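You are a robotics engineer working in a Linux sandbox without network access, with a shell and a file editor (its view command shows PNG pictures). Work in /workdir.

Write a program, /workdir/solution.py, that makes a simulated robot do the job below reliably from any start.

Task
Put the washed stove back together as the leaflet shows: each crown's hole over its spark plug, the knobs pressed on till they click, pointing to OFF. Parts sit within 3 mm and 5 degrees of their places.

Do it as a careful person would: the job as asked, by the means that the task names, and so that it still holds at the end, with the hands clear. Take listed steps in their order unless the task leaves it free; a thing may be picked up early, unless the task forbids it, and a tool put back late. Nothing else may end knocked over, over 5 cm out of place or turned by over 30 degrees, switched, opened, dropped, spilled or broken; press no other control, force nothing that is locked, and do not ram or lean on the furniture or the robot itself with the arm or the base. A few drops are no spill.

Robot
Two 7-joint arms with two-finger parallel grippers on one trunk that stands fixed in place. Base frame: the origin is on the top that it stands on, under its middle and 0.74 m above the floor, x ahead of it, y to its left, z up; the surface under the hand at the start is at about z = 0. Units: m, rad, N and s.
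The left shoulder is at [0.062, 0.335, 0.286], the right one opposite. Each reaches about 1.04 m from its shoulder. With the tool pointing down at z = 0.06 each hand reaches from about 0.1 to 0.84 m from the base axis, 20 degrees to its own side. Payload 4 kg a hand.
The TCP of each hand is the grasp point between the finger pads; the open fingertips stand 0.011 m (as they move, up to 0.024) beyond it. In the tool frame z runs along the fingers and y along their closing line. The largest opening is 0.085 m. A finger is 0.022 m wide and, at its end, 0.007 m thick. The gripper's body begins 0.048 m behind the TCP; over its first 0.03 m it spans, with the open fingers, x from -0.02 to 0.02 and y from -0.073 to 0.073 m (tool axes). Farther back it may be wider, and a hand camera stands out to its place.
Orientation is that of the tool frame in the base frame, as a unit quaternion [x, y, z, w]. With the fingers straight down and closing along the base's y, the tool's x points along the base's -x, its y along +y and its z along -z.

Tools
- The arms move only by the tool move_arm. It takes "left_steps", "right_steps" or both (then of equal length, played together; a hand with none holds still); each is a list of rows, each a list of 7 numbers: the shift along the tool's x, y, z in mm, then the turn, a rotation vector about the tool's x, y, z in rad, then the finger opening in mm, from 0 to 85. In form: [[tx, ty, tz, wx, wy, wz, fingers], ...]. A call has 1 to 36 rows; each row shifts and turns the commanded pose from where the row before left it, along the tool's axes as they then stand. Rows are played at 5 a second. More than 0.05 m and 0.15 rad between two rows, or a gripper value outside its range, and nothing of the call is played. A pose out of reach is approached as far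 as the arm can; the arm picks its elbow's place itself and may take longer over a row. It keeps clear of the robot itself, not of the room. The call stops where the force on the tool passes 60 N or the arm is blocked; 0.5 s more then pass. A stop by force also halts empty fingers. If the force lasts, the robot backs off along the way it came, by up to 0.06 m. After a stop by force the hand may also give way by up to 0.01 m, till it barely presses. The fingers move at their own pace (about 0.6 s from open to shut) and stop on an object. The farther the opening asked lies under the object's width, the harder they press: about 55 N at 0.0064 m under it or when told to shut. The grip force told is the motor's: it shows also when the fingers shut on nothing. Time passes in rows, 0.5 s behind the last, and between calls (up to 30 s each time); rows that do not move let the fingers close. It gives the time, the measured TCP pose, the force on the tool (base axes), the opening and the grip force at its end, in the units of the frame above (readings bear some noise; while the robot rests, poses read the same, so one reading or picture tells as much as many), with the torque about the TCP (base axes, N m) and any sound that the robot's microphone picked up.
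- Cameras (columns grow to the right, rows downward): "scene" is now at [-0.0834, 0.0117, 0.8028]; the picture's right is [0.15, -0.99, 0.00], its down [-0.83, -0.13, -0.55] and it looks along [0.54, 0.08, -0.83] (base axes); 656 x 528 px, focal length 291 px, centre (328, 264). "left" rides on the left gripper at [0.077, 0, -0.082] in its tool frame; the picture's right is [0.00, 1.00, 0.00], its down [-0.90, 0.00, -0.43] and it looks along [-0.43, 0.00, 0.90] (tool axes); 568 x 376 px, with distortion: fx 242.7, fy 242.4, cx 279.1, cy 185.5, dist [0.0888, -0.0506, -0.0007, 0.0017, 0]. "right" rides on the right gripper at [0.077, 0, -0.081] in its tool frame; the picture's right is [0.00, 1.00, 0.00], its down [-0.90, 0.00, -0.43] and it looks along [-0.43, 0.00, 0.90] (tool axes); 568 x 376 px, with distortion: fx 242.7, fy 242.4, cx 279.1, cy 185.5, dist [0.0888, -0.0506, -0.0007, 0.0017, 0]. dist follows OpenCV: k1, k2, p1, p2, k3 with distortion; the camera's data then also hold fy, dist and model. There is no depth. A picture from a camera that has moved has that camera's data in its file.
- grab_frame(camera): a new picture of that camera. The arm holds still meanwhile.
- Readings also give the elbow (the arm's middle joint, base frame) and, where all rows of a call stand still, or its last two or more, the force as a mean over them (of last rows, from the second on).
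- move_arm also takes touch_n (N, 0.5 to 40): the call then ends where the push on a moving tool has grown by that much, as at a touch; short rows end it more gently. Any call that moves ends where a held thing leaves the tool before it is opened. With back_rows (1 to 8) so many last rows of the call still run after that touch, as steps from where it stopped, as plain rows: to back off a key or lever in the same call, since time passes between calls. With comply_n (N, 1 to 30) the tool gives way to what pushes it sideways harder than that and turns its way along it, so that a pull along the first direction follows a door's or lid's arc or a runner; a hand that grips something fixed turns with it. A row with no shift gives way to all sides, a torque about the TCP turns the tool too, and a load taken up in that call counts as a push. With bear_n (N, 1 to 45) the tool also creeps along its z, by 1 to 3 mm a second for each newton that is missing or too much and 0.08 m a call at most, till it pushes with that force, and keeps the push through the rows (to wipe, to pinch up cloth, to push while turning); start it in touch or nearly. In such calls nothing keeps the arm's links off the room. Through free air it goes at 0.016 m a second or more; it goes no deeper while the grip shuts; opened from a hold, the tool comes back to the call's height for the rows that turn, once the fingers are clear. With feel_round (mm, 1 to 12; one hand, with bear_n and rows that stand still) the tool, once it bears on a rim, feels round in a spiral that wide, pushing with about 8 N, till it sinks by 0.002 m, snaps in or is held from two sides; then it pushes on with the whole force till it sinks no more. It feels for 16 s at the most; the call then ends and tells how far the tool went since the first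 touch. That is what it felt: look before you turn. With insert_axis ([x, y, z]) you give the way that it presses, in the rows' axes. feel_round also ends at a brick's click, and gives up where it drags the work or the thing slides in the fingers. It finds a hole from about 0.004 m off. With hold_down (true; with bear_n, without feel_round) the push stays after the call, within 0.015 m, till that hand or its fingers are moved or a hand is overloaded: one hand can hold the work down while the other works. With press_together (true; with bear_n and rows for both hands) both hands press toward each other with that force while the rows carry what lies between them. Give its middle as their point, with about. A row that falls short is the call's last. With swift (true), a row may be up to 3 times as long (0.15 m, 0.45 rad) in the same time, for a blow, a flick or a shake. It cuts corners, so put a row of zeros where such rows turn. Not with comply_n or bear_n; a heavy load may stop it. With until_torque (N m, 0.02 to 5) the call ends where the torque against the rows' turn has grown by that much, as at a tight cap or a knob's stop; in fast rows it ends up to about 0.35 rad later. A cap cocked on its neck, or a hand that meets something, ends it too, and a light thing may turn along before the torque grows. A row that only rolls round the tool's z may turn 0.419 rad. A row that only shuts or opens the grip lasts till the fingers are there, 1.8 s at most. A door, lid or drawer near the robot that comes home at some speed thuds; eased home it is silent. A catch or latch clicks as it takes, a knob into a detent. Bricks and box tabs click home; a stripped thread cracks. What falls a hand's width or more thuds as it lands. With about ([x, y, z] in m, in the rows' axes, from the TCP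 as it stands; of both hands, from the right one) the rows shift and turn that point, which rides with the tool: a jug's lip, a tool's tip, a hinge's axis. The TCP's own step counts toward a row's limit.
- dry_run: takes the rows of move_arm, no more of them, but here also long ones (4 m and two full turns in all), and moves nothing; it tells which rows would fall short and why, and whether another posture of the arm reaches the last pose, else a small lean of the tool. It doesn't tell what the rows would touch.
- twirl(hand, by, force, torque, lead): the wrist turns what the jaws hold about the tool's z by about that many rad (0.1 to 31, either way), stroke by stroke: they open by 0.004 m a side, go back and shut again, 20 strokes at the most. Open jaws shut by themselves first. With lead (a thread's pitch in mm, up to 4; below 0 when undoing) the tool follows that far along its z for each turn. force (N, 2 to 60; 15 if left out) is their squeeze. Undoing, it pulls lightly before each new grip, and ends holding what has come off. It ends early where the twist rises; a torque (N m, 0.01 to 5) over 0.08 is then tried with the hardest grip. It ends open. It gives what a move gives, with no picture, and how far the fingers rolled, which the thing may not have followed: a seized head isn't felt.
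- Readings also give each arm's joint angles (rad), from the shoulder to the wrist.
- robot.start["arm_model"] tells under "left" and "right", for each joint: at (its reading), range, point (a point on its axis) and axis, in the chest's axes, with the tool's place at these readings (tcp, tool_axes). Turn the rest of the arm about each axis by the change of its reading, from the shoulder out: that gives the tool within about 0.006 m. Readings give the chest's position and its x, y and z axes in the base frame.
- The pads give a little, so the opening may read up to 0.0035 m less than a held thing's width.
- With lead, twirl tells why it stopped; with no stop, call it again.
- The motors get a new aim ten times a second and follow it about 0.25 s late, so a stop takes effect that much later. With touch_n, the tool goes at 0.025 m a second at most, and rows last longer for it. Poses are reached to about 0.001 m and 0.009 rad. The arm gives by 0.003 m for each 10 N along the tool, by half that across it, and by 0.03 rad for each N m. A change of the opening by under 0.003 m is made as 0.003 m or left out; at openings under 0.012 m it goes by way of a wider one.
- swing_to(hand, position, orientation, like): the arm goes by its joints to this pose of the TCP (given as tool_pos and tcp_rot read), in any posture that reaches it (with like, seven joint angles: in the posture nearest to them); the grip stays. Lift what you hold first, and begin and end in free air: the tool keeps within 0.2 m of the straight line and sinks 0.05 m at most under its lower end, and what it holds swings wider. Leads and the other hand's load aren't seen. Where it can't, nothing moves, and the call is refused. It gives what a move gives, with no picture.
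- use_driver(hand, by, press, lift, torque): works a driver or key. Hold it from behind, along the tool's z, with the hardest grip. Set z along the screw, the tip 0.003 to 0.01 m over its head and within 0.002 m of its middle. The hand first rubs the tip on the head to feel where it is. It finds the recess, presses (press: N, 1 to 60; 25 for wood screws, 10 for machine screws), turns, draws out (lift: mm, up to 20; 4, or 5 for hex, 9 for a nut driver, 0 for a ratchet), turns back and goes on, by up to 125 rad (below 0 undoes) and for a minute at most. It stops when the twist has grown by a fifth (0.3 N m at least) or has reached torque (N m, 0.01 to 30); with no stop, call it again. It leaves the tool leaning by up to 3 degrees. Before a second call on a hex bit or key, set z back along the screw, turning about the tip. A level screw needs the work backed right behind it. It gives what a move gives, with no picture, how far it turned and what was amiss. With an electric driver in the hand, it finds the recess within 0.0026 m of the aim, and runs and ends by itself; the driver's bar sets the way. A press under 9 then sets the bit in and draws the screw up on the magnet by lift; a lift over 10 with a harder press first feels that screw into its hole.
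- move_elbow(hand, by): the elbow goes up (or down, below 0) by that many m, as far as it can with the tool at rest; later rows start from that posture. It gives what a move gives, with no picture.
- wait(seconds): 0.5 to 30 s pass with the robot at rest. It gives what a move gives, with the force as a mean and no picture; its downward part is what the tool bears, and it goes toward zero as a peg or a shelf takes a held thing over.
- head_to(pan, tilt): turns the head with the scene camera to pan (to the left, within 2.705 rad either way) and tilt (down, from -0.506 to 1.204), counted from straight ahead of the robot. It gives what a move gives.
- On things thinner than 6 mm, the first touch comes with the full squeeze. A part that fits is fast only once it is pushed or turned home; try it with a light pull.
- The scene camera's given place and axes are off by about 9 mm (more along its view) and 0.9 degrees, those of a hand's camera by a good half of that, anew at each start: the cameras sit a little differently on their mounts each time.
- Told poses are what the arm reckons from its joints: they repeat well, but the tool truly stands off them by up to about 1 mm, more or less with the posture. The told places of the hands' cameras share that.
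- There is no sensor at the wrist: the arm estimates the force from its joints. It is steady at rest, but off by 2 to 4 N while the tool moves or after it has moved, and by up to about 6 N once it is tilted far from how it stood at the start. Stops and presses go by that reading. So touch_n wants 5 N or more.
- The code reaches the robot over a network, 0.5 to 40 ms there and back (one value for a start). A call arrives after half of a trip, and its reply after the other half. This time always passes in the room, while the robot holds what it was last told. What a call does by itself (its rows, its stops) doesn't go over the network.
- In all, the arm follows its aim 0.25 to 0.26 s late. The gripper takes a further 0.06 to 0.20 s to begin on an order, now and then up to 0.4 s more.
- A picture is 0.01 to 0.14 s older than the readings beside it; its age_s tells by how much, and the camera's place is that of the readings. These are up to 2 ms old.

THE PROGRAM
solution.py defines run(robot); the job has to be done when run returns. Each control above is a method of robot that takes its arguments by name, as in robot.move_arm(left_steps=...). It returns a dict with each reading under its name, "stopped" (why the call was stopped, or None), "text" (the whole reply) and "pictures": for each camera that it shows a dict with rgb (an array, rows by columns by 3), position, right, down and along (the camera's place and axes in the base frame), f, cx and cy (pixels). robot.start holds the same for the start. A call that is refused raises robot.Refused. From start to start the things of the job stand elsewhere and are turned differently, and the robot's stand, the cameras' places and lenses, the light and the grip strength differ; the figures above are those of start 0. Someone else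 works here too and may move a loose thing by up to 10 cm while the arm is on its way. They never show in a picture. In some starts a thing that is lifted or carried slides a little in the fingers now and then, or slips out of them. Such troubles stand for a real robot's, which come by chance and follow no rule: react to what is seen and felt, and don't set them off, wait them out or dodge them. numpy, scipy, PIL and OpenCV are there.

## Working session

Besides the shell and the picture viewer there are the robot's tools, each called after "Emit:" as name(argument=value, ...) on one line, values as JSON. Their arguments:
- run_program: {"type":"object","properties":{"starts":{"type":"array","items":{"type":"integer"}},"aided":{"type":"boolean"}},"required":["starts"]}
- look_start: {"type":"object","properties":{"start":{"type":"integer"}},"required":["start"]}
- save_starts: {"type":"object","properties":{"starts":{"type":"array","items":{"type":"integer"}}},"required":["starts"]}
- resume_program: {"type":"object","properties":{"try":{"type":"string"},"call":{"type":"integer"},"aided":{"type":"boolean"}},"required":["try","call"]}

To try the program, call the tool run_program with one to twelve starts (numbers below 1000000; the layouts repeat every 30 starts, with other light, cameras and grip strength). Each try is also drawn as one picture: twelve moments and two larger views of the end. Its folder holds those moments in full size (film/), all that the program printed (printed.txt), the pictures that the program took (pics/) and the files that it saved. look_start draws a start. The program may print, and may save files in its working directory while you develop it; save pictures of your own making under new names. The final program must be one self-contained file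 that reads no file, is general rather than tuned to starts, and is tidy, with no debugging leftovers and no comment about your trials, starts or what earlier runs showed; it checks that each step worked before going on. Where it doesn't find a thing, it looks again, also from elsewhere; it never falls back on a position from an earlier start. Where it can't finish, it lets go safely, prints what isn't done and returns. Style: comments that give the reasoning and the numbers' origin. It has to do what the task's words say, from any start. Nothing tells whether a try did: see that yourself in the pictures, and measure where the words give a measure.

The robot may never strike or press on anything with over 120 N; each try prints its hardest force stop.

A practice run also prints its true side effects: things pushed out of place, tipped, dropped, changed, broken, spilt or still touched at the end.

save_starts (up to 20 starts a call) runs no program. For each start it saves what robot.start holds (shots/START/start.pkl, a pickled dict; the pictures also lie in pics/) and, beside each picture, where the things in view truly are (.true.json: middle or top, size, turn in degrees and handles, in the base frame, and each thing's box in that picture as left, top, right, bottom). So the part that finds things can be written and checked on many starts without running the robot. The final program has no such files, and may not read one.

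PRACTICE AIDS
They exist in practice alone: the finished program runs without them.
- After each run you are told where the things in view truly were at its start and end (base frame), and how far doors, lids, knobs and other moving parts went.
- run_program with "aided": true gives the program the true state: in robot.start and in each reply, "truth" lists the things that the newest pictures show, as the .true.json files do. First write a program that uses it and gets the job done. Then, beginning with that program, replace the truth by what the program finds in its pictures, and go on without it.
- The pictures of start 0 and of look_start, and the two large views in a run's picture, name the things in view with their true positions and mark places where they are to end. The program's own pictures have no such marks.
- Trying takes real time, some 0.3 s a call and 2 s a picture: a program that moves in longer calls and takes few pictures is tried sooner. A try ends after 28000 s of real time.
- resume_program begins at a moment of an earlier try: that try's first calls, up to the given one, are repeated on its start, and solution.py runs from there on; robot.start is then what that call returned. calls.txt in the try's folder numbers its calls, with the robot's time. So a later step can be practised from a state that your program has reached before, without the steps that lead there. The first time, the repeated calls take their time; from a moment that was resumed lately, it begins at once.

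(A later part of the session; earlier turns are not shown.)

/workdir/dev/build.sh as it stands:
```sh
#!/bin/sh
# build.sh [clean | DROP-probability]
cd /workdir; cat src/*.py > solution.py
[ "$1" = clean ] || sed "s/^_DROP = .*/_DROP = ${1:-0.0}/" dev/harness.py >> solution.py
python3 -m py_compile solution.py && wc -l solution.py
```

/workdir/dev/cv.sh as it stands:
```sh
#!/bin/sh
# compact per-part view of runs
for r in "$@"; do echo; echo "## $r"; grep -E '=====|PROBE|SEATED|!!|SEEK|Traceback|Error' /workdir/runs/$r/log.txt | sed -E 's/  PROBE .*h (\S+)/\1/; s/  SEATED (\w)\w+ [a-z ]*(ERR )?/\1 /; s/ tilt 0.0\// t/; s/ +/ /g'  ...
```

```bash
cd /workdir; cat src/i_job.py
```

```text
# -------------------------------------------------------------------------------------- the job

LOOK, HOVER = 75.0, 35.0    # how far back from a grasp the first close look is, and the last
HEADROOM = 15.0
ATTEMPTS = 10               # for each part
PICTURES = 450              # for the whole job: five times what it takes if nothing goes wrong
# Where a part is tried, round the place that the pictures give. A cap's recess leaves it 1.4 mm
# of play, and these lie close enough together not to pass it by.
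PROBES = [np.zeros(3), *rim(1.5, 0, 6), *carry(spin(Z, 30 * DEG), rim(2.7, 0, 6))]


class Job:
    def __init__(self, robot):
        self.robot = robot
        self.arms = [Arm(robot, "left", 1), Arm(robot, "right", -1)]
        self.arm = self.arms[0]     # the one at work; the other is at rest
        self.scene = Scene(None)
        self.stoves = {}            # the stove's pose as each arm reckons it; they differ by 2 mm
        self.sights = []            # the latest views of a search, so that the next is a new one
        self.losses = []            # (kind, point) of every search for a part that went astray
        self.dropped = set()        # the kinds that have fallen, and so may have turned over
        self.is_upset = False       # whether a mishap over the stove may have shifted what is on it

    # -- getting about

    def travel(self, target, load=None):
        """Moves to a pose: straight if the way is free, else up, over and down.

        If it would have to go very high, as along the wall, the arm draws in on the way.
        """
        arm, terrain = self.arm, self.scene.terrain(columns=False)    # a route goes round those
        points = np.vstack(hand_cloud(round(max(arm.width, arm.opening))))
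        pace = {}
        if load is not None:
            points, pace = np.vstack([points, load]), dict(step=25, swing=0.1)
        for via in ([], [arm.drawn_in(arm.tool), arm.drawn_in(target)]):
            way = [arm.tool, *arm.route([arm.tool, *via, target], 12, 0.1)]
            lacking = [HEADROOM - terrain.clearance(carry(tool, points), RAIL_HEIGHT)[-1]
                       for tool in way]
            height = max(tool[2, 3] + max(lack, 0) for tool, lack in zip(way, lacking))
            if height < 450:
                break
        if max(lacking) > 0:
            via = [raised(stop, height - stop[2, 3]) for stop in (arm.tool, *via, target)]
        arm.glide(*via, target, **pace)

    def use(self, arm):
        if arm is not self.arm:
            self.travel(self.arm.rest)
            self.arm, self.scene.stove = arm, self.stoves.get(arm, self.scene.stove)
        arm.lift_elbow()

    def is_free(self, arm, tool, terrain):
        points = carry(tool, np.vstack(hand_cloud(OPEN)))
        return arm.strain(tool) < np.inf and terrain.clearance(points, RAIL_HEIGHT)[-1] > HEADROOM

    def look_at(self, point, distance=320, slant=25, others=()):
        """A view of a point, about `slant` degrees from the vertical and from another side than
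        the other views, by the arm that gets it most easily; None if neither does."""
        options = []
        for arm, *angles in itertools.product(self.arms, range(-24, 13, 12), range(-24, 25, 12),
                                              range(-120, 121, 30)):
            tool = arm.aimed(point, distance, *angles)
            sight = (tool @ arm.mount)[:3, 2]
            likeness = [unit(sight[:2]) @ unit((point - view.pose[:3, 3])[:2]) for view in others]
            cost = (arm.strain(tool) + 3 * tilt(tool @ pose(axes=DOWN)) + 8 * max([0.2, *likeness])
                    + abs(np.arccos(-sight[2]) / DEG - slant) / 3 + 3 * (arm is not self.arm)
                    + np.linalg.norm(point - arm.shoulder) / 100)
            options.append((cost, arm, tool))
        terrain = self.scene.terrain()
        for _, arm, tool in sorted(options, key=lambda option: option[0]):
            if self.is_free(arm, tool, terrain):
                self.use(arm)
                arm.opening = OPEN
                self.travel(tool)
                return arm.look()
        return None

    # -- getting to know the stove and the cameras

    def first_sight(self):
        """The stove's rough pose: from the first pictures, or else from high over the table."""
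        views = [View(self.robot.start["pictures"][arm.name], arm.tool, arm.width, np.eye(4))
                 for arm in self.arms]
        for arm in self.arms:
            arm.unwind()
        for fit in filter(None, map(find_stove, views)):
            return fit.pose
        for arm, bearing in itertools.product(self.arms, (-0.6, 0.1, -1.1)):
            arm.glide(arm.tool_at([arm.side * bearing, 400, 340, 0, 0, 0]))
            fit = find_stove(arm.look())
            arm.glide(raised(arm.rest, 90))
            if fit:
                return fit.pose
        raise Setback("the stove isn't to be seen")

    def calibrate_camera(self, arm):
        """Looks at the bare stove from several sides; the camera's mount is off by up to 15 mm."""
        self.use(arm)
        terrain, middle, sights = self.scene.terrain(), carry(self.scene.stove, (-45, 5, 0)), []
        for angles in ((0, 0, 70), (-22, 0, 35), (0, 18, 0), (0, -18, 0), (-22, 0, -35), (0, 0, -70)):
            tool = arm.aimed(middle, 260, *angles)
            if self.is_free(arm, tool, terrain):
                self.travel(tool)
                view = arm.look()
                fit = find_stove(view)
                if fit:
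                    sights.append((view, fit))
        if len(sights) < 3:
            raise Setback(f"the {arm.name} camera saw the stove too seldom")
        arm.mount_error, self.scene.stove = calibrate(sights)
        self.stoves[arm] = self.scene.stove

    def prepare(self):
        self.scene.stove = levelled(self.first_sight())
        for arm in self.arms:
            self.calibrate_camera(arm)
            for x in (60, -120):
                self.survey(carry(self.scene.stove, (x, arm.side * 380 + 15, -PLATE_HEIGHT)))

    # -- finding a part

    def survey(self, point, **how):
        view = self.look_at(point, **how)
        if view:
            self.scene.update(view)
        return view

    def seek(self, kind, point):
        """Looks from up to three sides for a part that may lie any way up, on or off the stove."""
        scene, views, best = self.scene, [], None
        others = [s.pose for s in scene.known(kind) if s.score > SURE]
        for distance in (280, 240, 320):
            view = self.survey(point, distance=distance, others=self.sights)
            if view:
                views, self.sights = [*views, view], [*self.sights[-1:], view]
            # A survey takes all parts to be upright, so what it adds here is judged anew.
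            scene.loose = [s for s in scene.loose
                           if s.kind is not kind or any(apart(s.pose, at) < 15 for at in others)]
            if len(views) > 1:
                best = scene.search(kind, views, point)
                if best.score > SURE:
                    break
        if best and best.score > LIKELY + 0.05:
            scene.note([best, *scene.loose])

    def locate(self, kind):
        """The loose parts of a kind, in the order to take them.

        One that went astray is sought where it last was. If none is known then, the whole table
        is searched: first for an upright part, then for one that lies any way up.
        """
        scene = self.scene
        if kind in scene.astray and scene.is_missing(kind):
            self.losses.append((kind, scene.astray[kind]))
            self.seek(kind, scene.astray[kind])
        points = [arm.shoulder * (1, 1, 0) + turn(Z * arm.side * bearing * DEG) @ X * 150
                  for arm in self.arms for bearing in (110, 35, -40)]
        points += [carry(scene.stove, (x, y, -PLATE_HEIGHT)) for x, y in
                   ((-230, 0), (-100, -370), (80, -370), (-20, -600), (-100, 400), (80, 400), (0, 620))]
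        for point in points:
            if not scene.known(kind):
                self.survey(point)
        for point in [point for lost, point in self.losses if lost is kind][:-4:-1] + points[::-1]:
            if not scene.known(kind):
                self.seek(kind, point)
        if not scene.known(kind):
            raise Setback("it isn't to be seen")
        if kind in scene.overturned:
            scene.turn_over(kind)
        # What lies on the stove is in the way of the rest. Of the other knobs, the one on the
        # left comes first, while its arm has all stems to choose from.
        return sorted(scene.known(kind), key=lambda s: (not is_on_stove(s.pose), -s.pose[1, 3]))

    # -- taking it

    def choose(self, part, arms):
        """The plans for a part, the easiest first.

        One that has fallen over or is hemmed in is first stood in the open.
        """
        kind, terrain = part.kind, self.scene.terrain(but=part)
        spots = self.scene.spots(part, terrain)
        found = [] if is_fallen(part.pose) else self.plain_plans(part, arms, spots, terrain)
        return found or plans(kind, takes(arms, kind, part.pose, terrain, anyhow=True),
                              functools.partial(stood_up, kind, spots), terrain)

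    def plain_plans(self, part, arms, spots, terrain):
        """Plans for an upright part. If its turn hasn't come, it is put aside.

        One that is hard to bring straight to its place may be put down and taken anew, in another
        grip or by the other arm.
        """
        scene, kind = self.scene, part.kind
        ways = takes(arms, kind, part.pose, terrain)
        if kind is not scene.empty[0].kind:
            return plans(kind, ways, lambda hold: set_aside(spots), terrain)
        seats = [Goal(at, place, 0) for place in scene.empty if place.kind is kind
                 for at in alike(scene.stove @ place.at, kind.period)]
        found = plans(kind, ways, lambda hold: seats, terrain)
        if not found or (found[0].cost > 9 and not is_on_stove(part.pose)):
            stopovers = []
            for spot in spots[:2]:
                at = pose(spot, seats[0].pose[:3, :3])
                onward = plans(kind, takes(self.arms, kind, at, terrain), lambda hold: seats, terrain)
                stopovers += [Goal(turned, None, 5 + plan.cost + np.linalg.norm(offset(turned, at)[3:]))
                              for plan in onward[:1] for turned in alike(at, 0)]
            found += plans(kind, ways, lambda hold: stopovers, terrain)
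        return sorted(found, key=lambda plan: plan.cost)

    def feasible(self, options):
        """The first of the plans that the arm itself finds within reach."""
        for plan in options[:4] + options[4::max(len(options) // 12, 1)]:
            take, give = plan.start @ plan.hold.tool, plan.goal.pose @ plan.hold.tool
            top = max(take[2, 3], give[2, 3]) + 70
            if self.arm.can_reach(backed(take, HOVER), take, raised(take, top - take[2, 3]),
                                  raised(give, top - give[2, 3]), give):
                return plan
        raise Setback("no grip reaches it")

    def look_closely(self, plan):
        """A view from beside the way down to a part; with the last look, that gives its height."""
        arm, terrain, take = plan.arm, self.scene.terrain(), plan.start @ plan.hold.tool
        options = [(arm.strain(tool) + (back - LOOK) / 20 - abs(aside) / 15, tool)
                   for back, aside in itertools.product((LOOK, LOOK + 40), (-70, -35, 0, 35, 70))
                   for tool in [backed(take, back) @ pose(Y * aside)]
                   if self.is_free(arm, tool, terrain)]
        self.use(arm)
        arm.opening = OPEN if options else plan.hold.width + SPARE
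        self.travel(min(options, key=lambda option: option[0])[1] if options else backed(take, LOOK))
        return arm.look()

    def approach(self, kind):
        """Brings the hand over a part. It is looked at twice on the way, as it may have been moved."""
        scene = self.scene
        for part in self.locate(kind):
            options = self.choose(part, self.arms)
            if options:
                break
        else:
            scene.forget(part)
            scene.astray.setdefault(kind, part.pose[:3, 3])
            scene.letdowns.append(part.pose)
            raise Setback("no grip reaches it")
        scene.astray.setdefault(kind, part.pose[:3, 3])
        first, arm = self.look_closely(options[0]), self.arm
        scene.update(first)
        near = [s for s in scene.known(kind) if apart(s.pose, part.pose) < 20]
        if not near:
            scene.letdowns.append(part.pose)
            raise Setback("it isn't where it was")
        scene.forget(near[0])
        scene.astray[kind] = near[0].pose[:3, 3]
        part = near[0]._replace(pose=measure(kind, [scene.around(first, near[0])], near[0].pose).pose)
        scene.loose.append(part)
        try:
            plan = self.feasible(self.choose(part, [arm]))
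            arm.opening = plan.hold.width + SPARE
            self.travel(backed(plan.start @ plan.hold.tool, HOVER))
        finally:
            scene.forget(part)
        last = scene.around(arm.look(), part)
        fit = measure(kind, [last, scene.around(first, part)], plan.start)
        moved = offset(fit.pose, plan.start)
        if min(fit.score, confirm(last, kind, fit.pose).score) < 0.45 \
                or np.linalg.norm(moved[:3]) > 8 or np.linalg.norm(moved[3:]) > 15 * DEG:
            raise Setback("the two looks at it disagree")
        return plan._replace(start=fit.pose)

    def pick_up(self, kind, plan):
        arm, hold = self.arm, plan.hold
        take = plan.start @ hold.tool
        if arm.feel([backed(take, HOVER - 5), take], 5, 10):
            early = arm.tool[2, 3] - take[2, 3]
            if early > 4:
                raise Setback("the fingers met something on the way down")
            # The open fingers are shorter than they will be on the part.
            growth = (fingertip(hold.width) - fingertip(arm.opening)) * -take[2, 2]
            arm.glide(raised(take, early + growth + 1))
        arm.grip(0)
        if abs(arm.width - hold.width) > 3:
            arm.grip(hold.width + SPARE)
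            raise Setback("the fingers didn't close on it rightly")
        self.scene.vacated.append(Sighting(kind, plan.start, 1, None))
        self.scene.overturned.discard(kind)

    # -- putting it in its place

    def bring(self, kind, plan, at):
        """Carries the held part to just over a pose."""
        self.travel(raised(at, kind.hover) @ plan.hold.tool, carry(inverse(plan.hold.tool), kind.hull))

    def in_hand(self, view, kind, hold):
        """The held part's pose in a view. It can only have slid along the pads or swung between them."""
        expected = view.tool @ inverse(hold.tool)
        pads = view.tool @ pose(Z * (fingertip(hold.width) - 5))
        belief = firmness((3, 0.7, 3), (1.5, 5, 1.5), pads[:3, :3], pads[:3, 3] - expected[:3, 3])
        best = None
        for x, z, swing in itertools.product((0, -4, 4), (0, 4), (0, -8, 8)):
            start = pads @ pose((x, 0, z), turn(Y * swing * DEG)) @ inverse(pads) @ expected
            fit = Fit(kind.shape, [view], start, belief, reaches=(6, 4, 3, 2, 2)[kind.is_bare:])
            if best is None or fit.score > best.score + 0.05:
                best = fit
            if best.score > 0.72:
                break
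        return best

    def probe(self, tool):
        """How far over this pose the held part touches down."""
        arm = self.arm
        clear = max(arm.tool[2, 3] - tool[2, 3], 0) + 4
        way = [raised(arm.tool, 4), raised(tool, clear)] if clear < 28 else [raised(tool, clear - 4)]
        arm.feel([*way, way[-1], raised(tool, -8)], 2, 8)
        return arm.tool[2, 3] - tool[2, 3]

    def feel_into_seat(self, kind, tool):
        """Lowers the held part round a pose until it goes in, and tells whether it did.

        Caps and ring sink by less than the pictures tell heights to. They are first set on the
        rim beside their seat, and have to come lower than that.
        """
        aside, highest = 4.5 * unit(tool[:3, 0] * (1, 1, 0)), max(kind.ledge / 2, 3.5)
        shifts, heights = [aside] * kind.is_flat + PROBES, []
        may_be_overturned = kind.is_flat and kind in self.dropped
        if may_be_overturned:   # a first touch can level it in the fingers, which feels like sinking
            self.probe(pose(-aside) @ tool)
        for shift in shifts:
            heights.append(self.probe(pose(shift) @ tool))
            if heights[-1] < kind.ledge / 2 and not kind.is_flat:
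                return True
            if np.ptp(heights) > 0.7 * kind.ledge and min(heights) < highest:
                break
        has_sunk = np.ptp(heights) > kind.ledge / 2
        if may_be_overturned and not has_sunk:
            self.scene.overturned.add(kind)
            raise Setback("it has no recess underneath, so it must be upside down")
        best = int(np.argmin(heights) if has_sunk else kind.is_flat)
        if best != len(heights) - 1:
            heights.append(self.probe(pose(shifts[best]) @ tool))
        return heights[-1] < highest

    def press_home(self):
        """Pushes a knob on till it clicks; that takes up to 45 N."""
        for force in (30, 45, 45):
            if not self.arm.clicked:
                self.arm.press(force)
        return self.arm.clicked

    def fit_in(self, kind, plan):
        """Brings the held part to its place and seats it, by what a picture shows of both."""
        arm, scene = self.arm, self.scene
        on_stove = inverse(scene.stove) @ plan.goal.pose
        self.bring(kind, plan, plan.goal.pose)
        for _ in range(4):
            view = arm.look()
            if arm.width < plan.hold.width / 2:
                raise Setback("it slipped out of the fingers")
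            held = self.in_hand(view, kind, plan.hold)
            stove = scene.see_stove(view, (kind.shape.solids, held.pose))
            seat = stove @ on_stove @ inverse(held.pose) @ view.tool
            above = raised(seat, kind.hover)
            if held.score < 0.45:
                break
            if np.linalg.norm(offset(above, arm.tool) / MISSED) < 1:
                arm.clicked = False
                if self.feel_into_seat(kind, seat) and (kind is not KNOB or self.press_home()):
                    return
                arm.glide(raised(arm.tool, above[2, 3] - arm.tool[2, 3]), step=10)
            arm.glide(above, step=10)
        raise Setback("it doesn't go into its place")

    def put_down(self, kind, plan, at):
        """Lowers the held part at a pose till it touches; at a slant, no farther than planned."""
        self.bring(kind, plan, at)
        self.arm.feel([raised(at, 0 if is_fallen(at) else -25) @ plan.hold.tool], 3, 8)

    def let_go(self, kind, plan):
        """A part that is let go at a slant tips toward the hand; rising would throw it back."""
        arm = self.arm
        arm.grip(plan.hold.width + SPARE)
        if is_fallen(plan.goal.pose):
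            arm.glide(drawn_out(kind, arm.tool), step=10)
        else:
            arm.glide(raised(backed(arm.tool, 20), 30), step=20)

    # -- checking

    def note_near(self, kind, view, at):
        """Notes a loose part if a view shows it at about this pose; else it counts as astray."""
        scene = self.scene
        part = confirm(scene.around(view, Sighting(kind, at, 0, view)), kind, at)
        if part.score > SURE and not is_fallen(at):
            scene.note([part, *scene.loose])
            scene.astray.pop(kind, None)
        else:
            scene.astray[kind] = at[:3, 3]

    def check(self, place, view):
        """Whether a part sits in its place; one that doesn't is counted among the loose ones.

        One view has to show it well within the 3 mm and 5 degrees that are asked. If it doesn't,
        views from two other sides are added, which measure better.
        """
        scene, kind, at, views = self.scene, place.kind, self.scene.stove @ place.at, []
        in_front = [(other.kind.shape.solids, scene.stove @ other.at) for other in scene.over(place)]
        in_front += map(body, scene.loose)
        for share, least in ((0.75, 0.45), (0.8, 0.4), (0.95, 0.2 if scene.over(place) else 0.3)):
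            view = self.look_at(at[:3, 3], 210, 25, views) or view if views else view
            views.append(scene.aligned(view, *in_front).without(*in_front))
            fit = measure_seated(kind, views, at)
            error = offset(fit.pose, at)
            error[5] = wrap(error[5], kind.period or 1e-9)
            sizes = np.hypot(*error[:2]) / 3, abs(error[2]) / 4.5, np.linalg.norm(error[3:]) / DEG / 5
            if fit.score > least and max(sizes) < share:
                return True
        if fit.count < 40:      # too little of it shows to doubt it
            return True
        for other in scene.over(place):
            scene.filled.remove(other)
            scene.loose.append(Sighting(other.kind, scene.stove @ other.at, 1, view))
        scene.filled.remove(place)
        self.note_near(kind, view, fit.pose)
        return False

    def audit(self):
        """Looks over all that is fitted, from the top down; a crown under its cap doesn't show."""
        scene = self.scene
        for burner in BURNERS.values():
            middle = carry(scene.stove, (-35, burner.y, 20))
            covers = [s for s in scene.loose if s.kind.is_flat and apart(s.pose, pose(middle)) < 70]
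            places = [place for place in scene.filled[::-1] if place.at[1, 3] == burner.y
                      and not (place.kind.is_bare and (scene.over(place) or covers))]
            view = places and self.look_at(middle, 220, 10)
            for place in places:
                if view and not self.check(place, view):
                    print(f"{place.kind.name}: it has been shifted")
        self.is_upset = False

    # -- the whole

    def move(self, kind):
        """Takes a part one step on: into its place, or to where it can be taken anew."""
        scene, plan = self.scene, self.approach(kind)
        self.pick_up(kind, plan)
        try:
            if plan.goal.place:
                self.fit_in(kind, plan)
            else:
                self.put_down(kind, plan, plan.goal.pose)
        except Setback:
            self.give_up_hold(kind, plan)
            raise
        scene.astray[kind] = plan.goal.pose[:3, 3]
        self.let_go(kind, plan)
        if plan.goal.place:
            scene.filled.append(plan.goal.place)
            del scene.astray[kind]
            if not self.check(plan.goal.place, self.arm.look()):
                raise Setback("it doesn't sit rightly")
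        else:
            self.note_near(kind, self.arm.look(), plan.goal.pose)

    def give_up_hold(self, kind, plan):
        """After a setback with a part in hand: puts it down in the open, if it is still there."""
        arm, scene, terrain = self.arm, self.scene, self.scene.terrain()
        self.is_upset |= apart(arm.tool, scene.stove) < 280
        with contextlib.suppress(Setback):
            arm.grip(0)
            if arm.width > plan.hold.width / 2:
                spots = scene.spots(scene.vacated[-1], terrain)
                options = plans(kind, [plan], lambda hold: set_aside(spots), terrain)
                self.put_down(kind, plan, options[0].goal.pose if options else plan.start)
            else:
                self.dropped.add(kind)
        under = (arm.tool @ inverse(plan.hold.tool))[:3, 3] * (1, 1, 0)
        scene.astray[kind] = under + Z * max(-terrain.clearance(under[None])[0], 0)
        arm.grip(plan.hold.width + SPARE)

    def withdraw(self):
        """Gets the empty hand clear of the work after a setback."""
        arm = self.arm
        with contextlib.suppress(Setback):
            if arm.tool[2, 3] < 180:
                arm.glide(raised(backed(arm.tool, 20), 40), step=20)
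        if arm.is_jammed:
            arm.unwind()

    def assemble(self):
        scene, tries = self.scene, Counter()
        while (scene.empty and tries[scene.empty[0]] < ATTEMPTS
               and sum(arm.pictures for arm in self.arms) < PICTURES):
            tries[scene.empty[0]] += 1
            kind = scene.next_kind()
            try:
                if self.is_upset:
                    for missing in list(scene.astray):
                        self.locate(missing)
                    self.audit()
                    kind = scene.next_kind()
                self.move(kind)
                if not scene.empty:
                    self.audit()
            except Setback as setback:
                print(f"{kind.name}: {setback}")
                self.withdraw()

    def run(self):
        try:
            self.prepare()
            self.assemble()
            self.travel(self.arm.rest)
        except Setback as setback:
            print(f"stopped: {setback}")
            with contextlib.suppress(Setback):
                self.withdraw()
        if self.scene.empty:
            print("not in place:", ", ".join(place.kind.name for place in self.scene.empty))
        else:
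            print("the stove is put together")


def run(robot):
    Job(robot).run()
```

```bash
cd /workdir/dev; cat p2.py; cd /workdir; sh dev/build.sh 0.9; cd dev; export OMP_NUM_THREADS=1; time timeout 550 python3 p2.py 017_start31,017_start34,017_start37,017_start43 2>&1 | cut -c1-200 | tail -70
```

```text
"""Offline: plans for the parts as they lay after each drop."""
from f2 import *
import os
G2=load('abcdefghi'); G.update(G2); 
import f2
class R:
    def __init__(s,run): s.start=pickle.load(open(f'/workdir/runs/{run}/rec.pkl','rb'))[0][2]
cache=pickle.load(open('/workdir/dev/falls.pkl','rb')) if os.path.exists('/workdir/dev/falls.pkl') else {}
sel=sys.argv[2] if len(sys.argv)>2 else '.'
for run,n,name,V in cases(sys.argv[1].split(',')):
    if not re.search(sel,f'{run} {n} {name}'): continue
    k,sc,views,t=setup(name,V)
    if (run,n) not in cache:
        cache[run,n]=sc.search(k,views,views[0].lift(views[0].centre,30)).pose; pickle.dump(cache,open('/workdir/dev/falls.pkl','wb'))
    job=G['Job'](R(run)); job.scene=sc; at=cache[run,n]
    part=G['Sighting'](k,at,.9,None); sc.loose.append(part)
    if k.is_flat and t['tilt']>90: sc.turn_over(k); part=sc.known(k)[0]; at=part.pose
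    if tilt(at)<25*DEG: continue
    first=looks(run)[0]['truth']; seen={}
    for l in looks(run):
        if l['call']<n:
            for nm,p,s in l['loose'] or []:
                if p[2,3]<30 and tilt(p)<.05 and all(np.hypot(*(p[:2,3]-o.pose[:2,3]))>25 for o in sc.loose): seen[nm,round(p[0,3]/30),round(p[1,3]/30)]=(kind_of(G,nm),p[:3,3])
    sc.vacated=[G['Sighting'](a,pose(b),1,None) for a,b in seen.values()]
    t0=time.time(); P=job.choose(part,job.arms); dt=time.time()-t0
    d=lambda p:f"c{p.cost:.1f} {p.arm.name} w{p.hold.width} pitch{p.hold.pitch/DEG:.0f} lean {tilt(p.start@p.hold.tool@pose(axes=G['DOWN']))/DEG:.0f}->{tilt(p.goal.pose@p.hold.tool@pose(axes=G['DOWN']))/DEG:.0f} slant {tilt(p.goal.pose)/DEG:.0f} at {p.goal.pose[:3,3].round()}"
    print(run[4:],n,name,at[:3,3].round(),f't{tilt(at)/DEG:.0f}',len(P),P and d(P[0]),f'{dt:.0f}s',flush=True)
    if not P:
        ter=sc.terrain(but=part); print('   spots',np.round(sc.spots(part,ter)).tolist(),'holds',len(list(G['holds'](k,at,True))),'takes',len(G['takes'](job.arms,k,at,ter,True)),'stove',sc.stove[:3,3].round(),[(s.kind.name,s.pose[:3,3].round().tolist()) for s in sc.loose])
2170 solution.py
start31 85 small crown [ 294. -376.   13.] t40 1023 c8.0 right w47.2 pitch32 lean 18->30 slant 2 at [ 235. -403.    3.] 1s
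start31 128 large crown [378. 319.  32.] t41 714 c3.2 left w26.5 pitch32 lean 9->30 slant 2 at [342. 387.  12.] 1s
start31 281 medium cap [ 295. -337.   16.] t178 420 c60.9 right w60 pitch136 lean 46->70 slant 66 at [292. 142.  91.] 1s
start31 369 medium trivet [ 494. -209.   39.] t33 866 c5.2 right w6.9 pitch16 lean 22->16 slant 0 at [ 494. -363.    6.] 1s
start31 512 knob [ 167. -114.   17.] t123 391 c22.3 right w36 pitch96 lean 27->60 slant 36 at [ 639. -301.   20.] 1s
start31 564 knob [284.  86.  75.] t32 740 c1.7 right w36 pitch24 lean 8->24 slant 0 at [291. 144.  65.] 1s
start34 75 small crown [ 393. -185.   29.] t179 444 c42.8 right w47.2 pitch120 lean 61->50 slant 70 at [310.   8.  92.] 1s
start34 186 centre cap [494. 329.  16.] t172 538 c88.7 left w33.2 pitch168 lean 9->80 slant 88 at [492. 332.  44.] 1s
start34 543 knob [293. 191.  75.] t33 1005 c1.9 right w36 pitch32 lean 2->30 slant 2 at [ 343. -229.   10.] 1s
start34 602 knob [ 333. -156.   27.] t122 246 c26.8 right w8.2 pitch90 lean 36->50 slant 40 at [545. 484.  18.] 1s
start34 633 knob [ 447. -139.  100.] t81 605 c4.9 left w36 pitch48 lean 34->40 slant 8 at [300. 133.  67.] 1s
start37 47 medium crown [ 372. -234.   14.] t35 779 c6.1 right w55.0 pitch24 lean 13->24 slant 0 at [229. 154.  65.] 1s
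start37 218 centre cap [440. 317.  12.] t170 442 c40.4 left w33.2 pitch112 lean 59->50 slant 62 at [467. 373.  31.] 1s
start37 411 small cap [340.  42.  80.] t35 498 c2.0 left w54 pitch32 lean 3->30 slant 2 at [ 346. -314.    8.] 1s
start37 511 medium trivet [ 355. -178.   65.] t112 706 c17.0 right w7.3 pitch90 lean 22->60 slant 30 at [ 473. -358.   37.] 1s
start43 76 small crown [ 350. -145.    6.] t42 393 c6.8 left w47.2 pitch56 lean 14->40 slant 16 at [291.  15.  68.] 0s
start43 492 small trivet [508.  16.  52.] t83 0 [] 0s
   spots [[494.0, -342.0, 7.0], [370.0, 430.0, 10.0], [329.0, 375.0, 9.0], [485.0, -198.0, 6.0], [500.0, -342.0, 7.0]] holds 136 takes 0 stove [407.  78.  65.] [('large trivet', [516.0, 494.0, 6.0]), 
real	4m27.753s
user	4m12.025s
sys	0m16.101s
```

```bash
cd /workdir; W=170 sh dev/cv.sh 017_start43 | tail -25; cat dev/harness.py
```

```text
 centre cap t659.9 
 centre cap t691.4  SEEK centre cap [291.7 18.5 98.4] -> [('[303.4 18.5 66.4 h0.0 t5.5]', np.float64(0.98), 'ERR [-0.9 0.4 0.6] dh 0.0 tilt 5.5/0')] TRUE [304. 18. 69.] h
 small cap t747.5 !! small cap: it slipped out of the fingers  SEEK small cap [365.8 -58.7 74.3] -> [('[338.2 -105.6 65.6 h0.8 t2.0]', np.float64(0.95), 'ERR [ 0.1 -0.5 -
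 AUDIT t770.5 T [ 1.8 -0.9 -0.4] dh -0.0 t0 T [-0.2 1.1 -0.1] dh -0.0 t0 T [ 0.4 1.1 -1. ] dh 0.3 t0 T [-0.1 -0.9 -1. ] dh 0.3 t0 
 small cap t778.3 0.87 0.07 0.57 0.37 0.87 -0.83 0.97 -1.03 T [ 0.3 -1. -1.2] dh 0.0 t0 
 medium cap t823.7 !! medium cap: it slipped out of the fingers  SEEK medium cap [404.6 -41.1 96.6] -> [('[401.7 -60.8 94.3 h-0.7 t5.5]', np.float64(0.86), 'ERR [ 0.9 -0.
 AUDIT t847.2 T [ 2.5 -1. -0.4] dh -0.0 t0 T [ 0.5 1. -0.1] dh -0.0 t0 T [ 0.3 -1. -1.2] dh 0.0 t0 
 medium cap t853.9 2.07 0.67 1.77 0.57 T [ 0.1 -0. -0.8] dh -0.0 t0 
 medium trivet t880.5 !! medium trivet: it slipped out of the fingers 
 medium trivet t892.7  SEEK medium trivet [ 498.9 -267.5 0. ] -> [('[494.3 -341.7 7.0 h33.3 t0.2]', np.float64(0.86), 'ERR [-0.7 0.3 -1. ] dh 0.3 tilt 0.2/0')] TRUE [ 495
 small trivet t925.3 !! small trivet: it slipped out of the fingers  SEEK small trivet [430.6 36.6 65.5] -> [('[439.8 -1.8 85.4 h40.2 t24.2]', np.float64(0.65), 'ERR [-0.
 AUDIT t953.9 T [ 2.5 -1. -0.4] dh -0.0 t0 T [ 0.5 1. -0.1] dh -0.0 t0 T [ 0.3 -1. -1.2] dh 0.0 t0 T [ 0.1 -0. -1.1] dh -0.1 t0 T [-0.9 -0. -0.8] dh -0.0 t0 
 small trivet t978.5  SEEK small trivet [430.6 36.6 65.5] -> [('[439.9 -1.9 85.6 h40.1 t24.3]', np.float64(0.65), 'ERR [-0.7 0.5 0.1] dh -2.9 tilt 24.3/24')] TRUE [448. 7
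 large trivet t1029.8 !! large trivet: it slipped out of the fingers  SEEK large trivet [498.8 352.3 0. ] -> [('[519.6 374.9 5.4 h22.8 t5.1]', np.float64(0.89), 'ERR [-0.
 AUDIT t1049.7 T [ 1.8 -0.9 -0.4] dh -0.0 t0 T [-0.2 1.1 -0.1] dh -0.0 t0 T [-0.6 0.1 -1.1] dh 0.3 t0 T [ 0.4 -0.9 -1.2] dh -0.0 t0 T [ 0.9 0.1 -1.1] dh 0.3 t0 T [-0.1 0.
 large trivet t1063.7 -0.25 T [-0.2 0.1 -1.1] dh 0.3 t0 
 knob t1085.9 
 knob t1111.5 !! knob: it slipped out of the fingers  SEEK knob [290.9 42.4 65.5] -> [('[354.3 -360.3 6.5 h-35.3 t0.6]', np.float64(0.95), 'ERR [-0.8 -0.3 -2.1] dh -0.3 t
 AUDIT t1145.0 T [ 0.5 -0. -1.1] dh -0.1 t0 T [ 2.5 -1. -0.4] dh -0.0 t0 T [-0.2 1.1 -0.1] dh -0.0 t0 T [-0.6 0.1 -1.1] dh 0.3 t0 T [ 0.4 -0.9 -1.2] dh -0.0 t0 T [ 0.9 0.
 knob t1175.0 8.64 9.64 9.94 10.04 0.84 T [ 0.1 0.1 -0.9] dh -0.1 t0 
 knob t1215.4 !! knob: it slipped out of the fingers 
 knob t1231.9  SEEK knob [ 395.4 -241.8 0. ] -> [('[268.2 -402.6 4.1 h45.3 t17.6]', np.float64(0.93), 'ERR [-2. 0.3 -1.1] dh -2.7 tilt 17.6/18'), ('[387.5 -279.6 8.0 h-29
 knob t1267.8 !! knob: it slipped out of the fingers 
 knob t1286.5  SEEK knob [ 378.2 -327.7 0. ] -> [('[358.5 -349.5 8.1 h34.7 t0.3]', np.float64(0.9), 'ERR [-0.6 0.4 -0.5] dh -0.3 tilt 0.3/0')] TRUE [279. -43. 82.] h0.0 t
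 AUDIT t1329.2 T [ 0.5 0.1 -0.9] dh -0.1 t0 T [ 0.5 -0. -1.1] dh -0.1 t0 T [ 2.5 -1. -0.4] dh -0.0 t0 T [-0.2 1.1 -0.1] dh -0.0 t0 T [ 0.4 -0.4 -0.9] dh 0.3 t0 T [-0.6 0.


# ======================= DEV HARNESS =======================
import pickle as _pk, sys as _sys, time as _time, traceback as _tb
np.set_printoptions(suppress=True, linewidth=200, precision=1)
_DROP = 0.0
_LOG = []; _DROPPED = []
_REC = []
def dbg(*a):
    _LOG.append(' '.join(str(x) for x in a))
def _p6(at):
    return f"[{at[0,3]:.1f} {at[1,3]:.1f} {at[2,3]:.1f} h{heading(at)/DEG:.1f} t{tilt(at)/DEG:.1f}]"
def _o6(a, b):
    o = offset(a, b); return f"({o[0]:.1f} {o[1]:.1f} {o[2]:.1f} | {o[3]/DEG:.1f} {o[4]/DEG:.1f} {o[5]/DEG:.1f})"
class _Spy:
    def __init__(s, robot):
        s.r = robot; s.start = robot.start; s.Refused = robot.Refused; s.n = 0; s.truth = robot.start.get('truth') or []; s.t = 0
        _REC.append(('start', {}, {k: v for k, v in robot.start.items()}))
    carrying = False
    def inject(s, k):
        if not s.carrying: return False
        s.carrying = False
        key = 'left_steps' if 'left_steps' in k else 'right_steps'; rows = k[key]
        if len(rows) < 6 or _RNG.random() > _DROP: return False
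        at = int(_RNG.integers(min(6, len(rows)-2), min(len(rows)-1, 19))); rows = [list(r) for r in rows[:at+2]]
        for r in rows[at-1:]: r[6] = min(85.0, s.held + 16)
        k[key] = rows; return True
    def __getattr__(s, name):
        def call(**k):
            s.n += 1
            fake = name == 'move_arm' and s.inject(k)
            try: r = getattr(s.r, name)(**k)
            except s.Refused as e:
                dbg(f'#{s.n} {name} REFUSED {e}'); _REC.append((name, k, str(e))); raise
            if fake: r['text'] += '\nINJECTED: the held thing left the tool'
            slim = {kk: v for kk, v in r.items() if kk != 'pictures'}
            slim['pictures'] = {c: {a: b for a, b in p.items() if a != 'rgb'} for c, p in (r.get('pictures') or {}).items()}
            _REC.append((name, k, slim))
            s.t = r.get('t', s.t)
            if name == 'grab_frame':
                s.truth = r.get('truth') or []; dbg(f'#{s.n} pic {k["camera"]}')
            elif name == 'dry_run':
                if 'fall short' in r['text']: dbg(f'#{s.n} dry', r['text'][:260])
            else:
                h = k.get('hand') or ('left' if 'left_steps' in k else 'right')
                extra = [l[:150] for l in r['text'].split('\n') if not l.startswith(('t:', 'left_', 'right_', 'chest', 'head'))]
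                opt = {a: b for a, b in k.items() if a in ('touch_n', 'bear_n', 'feel_round', 'by')}
                dbg(f"#{s.n} {name[:9]} {h[0]} t{r['t']} n{len(k.get(h+'_steps', []))}", opt or '', np.array(r[h+'_tool_pos'])*1000, 'F', r[h+'_contact_force'], 'w', round(r[h+'_gripper_width']*1000, 1), 'q', np.degrees(r[h+'_joint angles']).round().astype(int).tolist(), extra or '')
            return r
        return call
def _H(kind): return 8 if kind is RING else kind.hull[:,2].max()
def _tr(kind, at=None):
    T = [t for t in _SPY.truth if t['name'].replace('stove ', '') == kind.name or (kind is STOVE and t['name'] == 'table stove')]
    if not T: return ''
    if at is not None: T.sort(key=lambda t: np.hypot(*(np.array(t['centre'][:2])*1000-at[:2, 3])))
    t = T[0]; yaw = t['yaw'] + (90 if kind in (KNOB, STOVE) else 45 if 'trivet' in kind.name else 0)
    if at is None: return f"TRUE {np.array(t['centre'])*1000} h{yaw} t{t['tilt']}"
    mid = carry(at, (-32.3, 12.0, -19.7) if kind is STOVE else Z*_H(kind)/2)
    return f"ERR {mid-np.array(t['centre'])*1000} dh {wrap(heading(at)-yaw*DEG, kind.period or 1e-9)/DEG:.1f} tilt {tilt(at)/DEG:.1f}/{t['tilt']}"
def _wrap(owner, name, after):
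    f = owner[name] if isinstance(owner, dict) else getattr(owner, name)
    def g(*a, **k):
        r = f(*a, **k)
        try: after(r, *a, **k)
        except Exception: dbg('LOGERR', _tb.format_exc()[-300:])
        return r
    if isinstance(owner, dict): owner[name] = g
    else: setattr(owner, name, g)
_wrap(globals(), 'calibrate', lambda r, sights: dbg('  CALIB n', len(sights), [round(f.score, 2) for _, f in sights], _o6(r[0], np.eye(4)), _p6(r[1]), _tr(STOVE, r[1])))
_wrap(globals(), 'measure', lambda r, kind, views, start, **k: dbg('  MEASURE', kind.name, len(views), _p6(r.pose), f's{r.score:.2f} n{r.count}', _tr(kind, r.pose), 'from', _o6(r.pose, start)))
_ls = lambda s, view=None: '; '.join(f"{'*' if view and x.view.told is view.told else ''}{x.kind.name} {x.pose[:3,3].round().astype(int).tolist()} {x.score:.2f}" + (f' t{tilt(x.pose)/DEG:.0f}' if tilt(x.pose) > .1 else '') for x in s.loose)
_wrap(Scene, 'update', lambda r, s, view, **k: dbg('  LOOSE', _ls(s, view)))
_wrap(Job, 'seek', lambda r, s, kind, point: dbg('  SEEK', kind.name, point, '->', [(_p6(x.pose), round(x.score, 2), _tr(kind, x.pose)) for x in s.scene.known(kind)], _tr(kind)))
_wrap(Scene, 'see_stove', lambda r, s, view, *a: dbg('  STOVE', _o6(r, s.stove)))
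_wrap(globals(), 'measure_seated', lambda r, kind, views, seat: dbg('  INSEAT', kind.name, len(views), f's{r.score:.2f} n{r.count}', _o6(r.pose, seat)))
_wrap(Job, 'in_hand', lambda r, s, view, kind, hold: dbg('  INHAND', kind.name, _o6(inverse(view.tool)@r.pose, inverse(hold.tool)), f's{r.score:.2f} n{r.count}', _tr(kind, r.pose)))
_pl = lambda p: f"c{p.cost:.1f} {p.arm.name} pitch {p.hold.pitch/DEG:.0f} w{p.hold.width} roll {p.arm.stance(p.start@p.hold.tool)[5]/DEG:.0f}->{p.arm.stance(p.goal.pose@p.hold.tool)[5]/DEG:.0f} goal {_p6(p.goal.pose)} {'' if p.goal.place else 'STOPOVER'}"
_wrap(Job, 'choose', lambda r, s, part, arms: dbg('  PLAN', part.kind.name, len(r), r and _pl(r[0])))
_wrap(Job, 'feasible', lambda r, s, o: r is o[0] or dbg('  OTHER PLAN', _pl(r)))
_wrap(Job, 'probe', lambda r, s, tool: dbg('  PROBE', _o6(s.arm.tool, tool), f'h {r:.2f}'))
def _seated(r, s, place, view):
    ts = [t for t in _SPY.truth if t['name'] == 'table stove']; at = s.scene.stove @ place.at
    if ts: at = pose(np.r_[np.array(ts[0]['centre'][:2])*1000, PLATE_HEIGHT], turn(Z*heading(s.scene.stove))) @ pose((32.3, -12, 0)) @ place.at
    dbg('  SEATED', r, place.kind.name, _tr(place.kind, at))
_wrap(Job, 'check', _seated)
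def _before(name, text):
    f = getattr(Job, name)
    def g(s, *a): dbg(text(s, *a)); return f(s, *a)
    setattr(Job, name, g)
_before('move', lambda s, kind: f'===== {kind.name} t{_SPY.t}')
_before('audit', lambda s: f'===== AUDIT t{_SPY.t}')
_SKIP = _DROP > 0.45
if _SKIP:   # data gathering: a part that can't be had is skipped
    _assemble = Job.assemble; ATTEMPTS = 7; PICTURES = 9999
    def _asm(s):
        while s.scene.empty:
            _assemble(s)
            if s.scene.empty:
                p = s.scene.empty[0]; dbg('!! SKIP', p.kind.name); s.scene.places.remove(p); s.scene.astray.pop(p.kind, None); s.is_upset = False
                for q in s.scene.empty:
                    if apart(q.at, p.at) < 1 and q.kind.family != 'trivet': s.scene.places.remove(q)
    Job.assemble = _asm
_bring = Job.bring
def _br(s, kind, plan, at):
    _SPY.carrying = bool(plan.goal.place) and at is plan.goal.pose and (plan.goal.place not in _DROPPED or not _SKIP); _DROPPED.append(plan.goal.place); _SPY.held = plan.hold.width; return _bring(s, kind, plan, at)
Job.bring = _br
_LOOKS = []
_look = Arm.look
def _spy_look(arm):
    v = _look(arm); fr = _sys._getframe(1); st = []; kind = plan = sc = None
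    while fr:
        st.append(fr.f_code.co_name); L = fr.f_locals; kind = kind or L.get('kind'); plan = plan or L.get('plan'); sc = sc or getattr(L.get('self'), 'scene', None); fr = fr.f_back
    _LOOKS.append(dict(call=_SPY.n, hand=arm.name, tool=arm.tool, width=arm.width, mount=arm.mount_error, told=v.told, stack=[x for x in st if x != 'g'][:5], kind=kind and kind.name, truth=_SPY.truth,
        stove=sc and sc.stove, filled=sc and [(p.kind.name, p.at) for p in sc.filled], loose=sc and [(s.kind.name, s.pose, s.score) for s in sc.loose],
        hold=plan and plan.hold.tool, pitch=plan and plan.hold.pitch, goal=plan and plan.goal.pose))
    return v
Arm.look = _spy_look
_print = print
def _save():
    open('log.txt', 'w').write('\n'.join(_LOG)+'\n'); _pk.dump(_REC, open('rec.pkl', 'wb')); _pk.dump(_LOOKS, open('looks.pkl', 'wb'))
def print(*a):
    dbg('!!', *a); _print(*a)
    if getattr(_SPY.r, 'offline', None) is not True: _save()
_run = run
def run(robot):
    global _SPY, _RNG
    _SPY = _Spy(robot); _RNG = np.random.default_rng(int(robot.start['pictures']['left']['rgb'].sum()))
    try: _run(_SPY)
    except Exception: dbg(_tb.format_exc()); _print(_tb.format_exc()[-600:])
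    finally:
        if getattr(robot, 'offline', None) is not True:
            open('log.txt', 'w').write('\n'.join(_LOG)+'\n'); _pk.dump(_REC, open('rec.pkl', 'wb')); _pk.dump(_LOOKS, open('looks.pkl', 'wb'))
```

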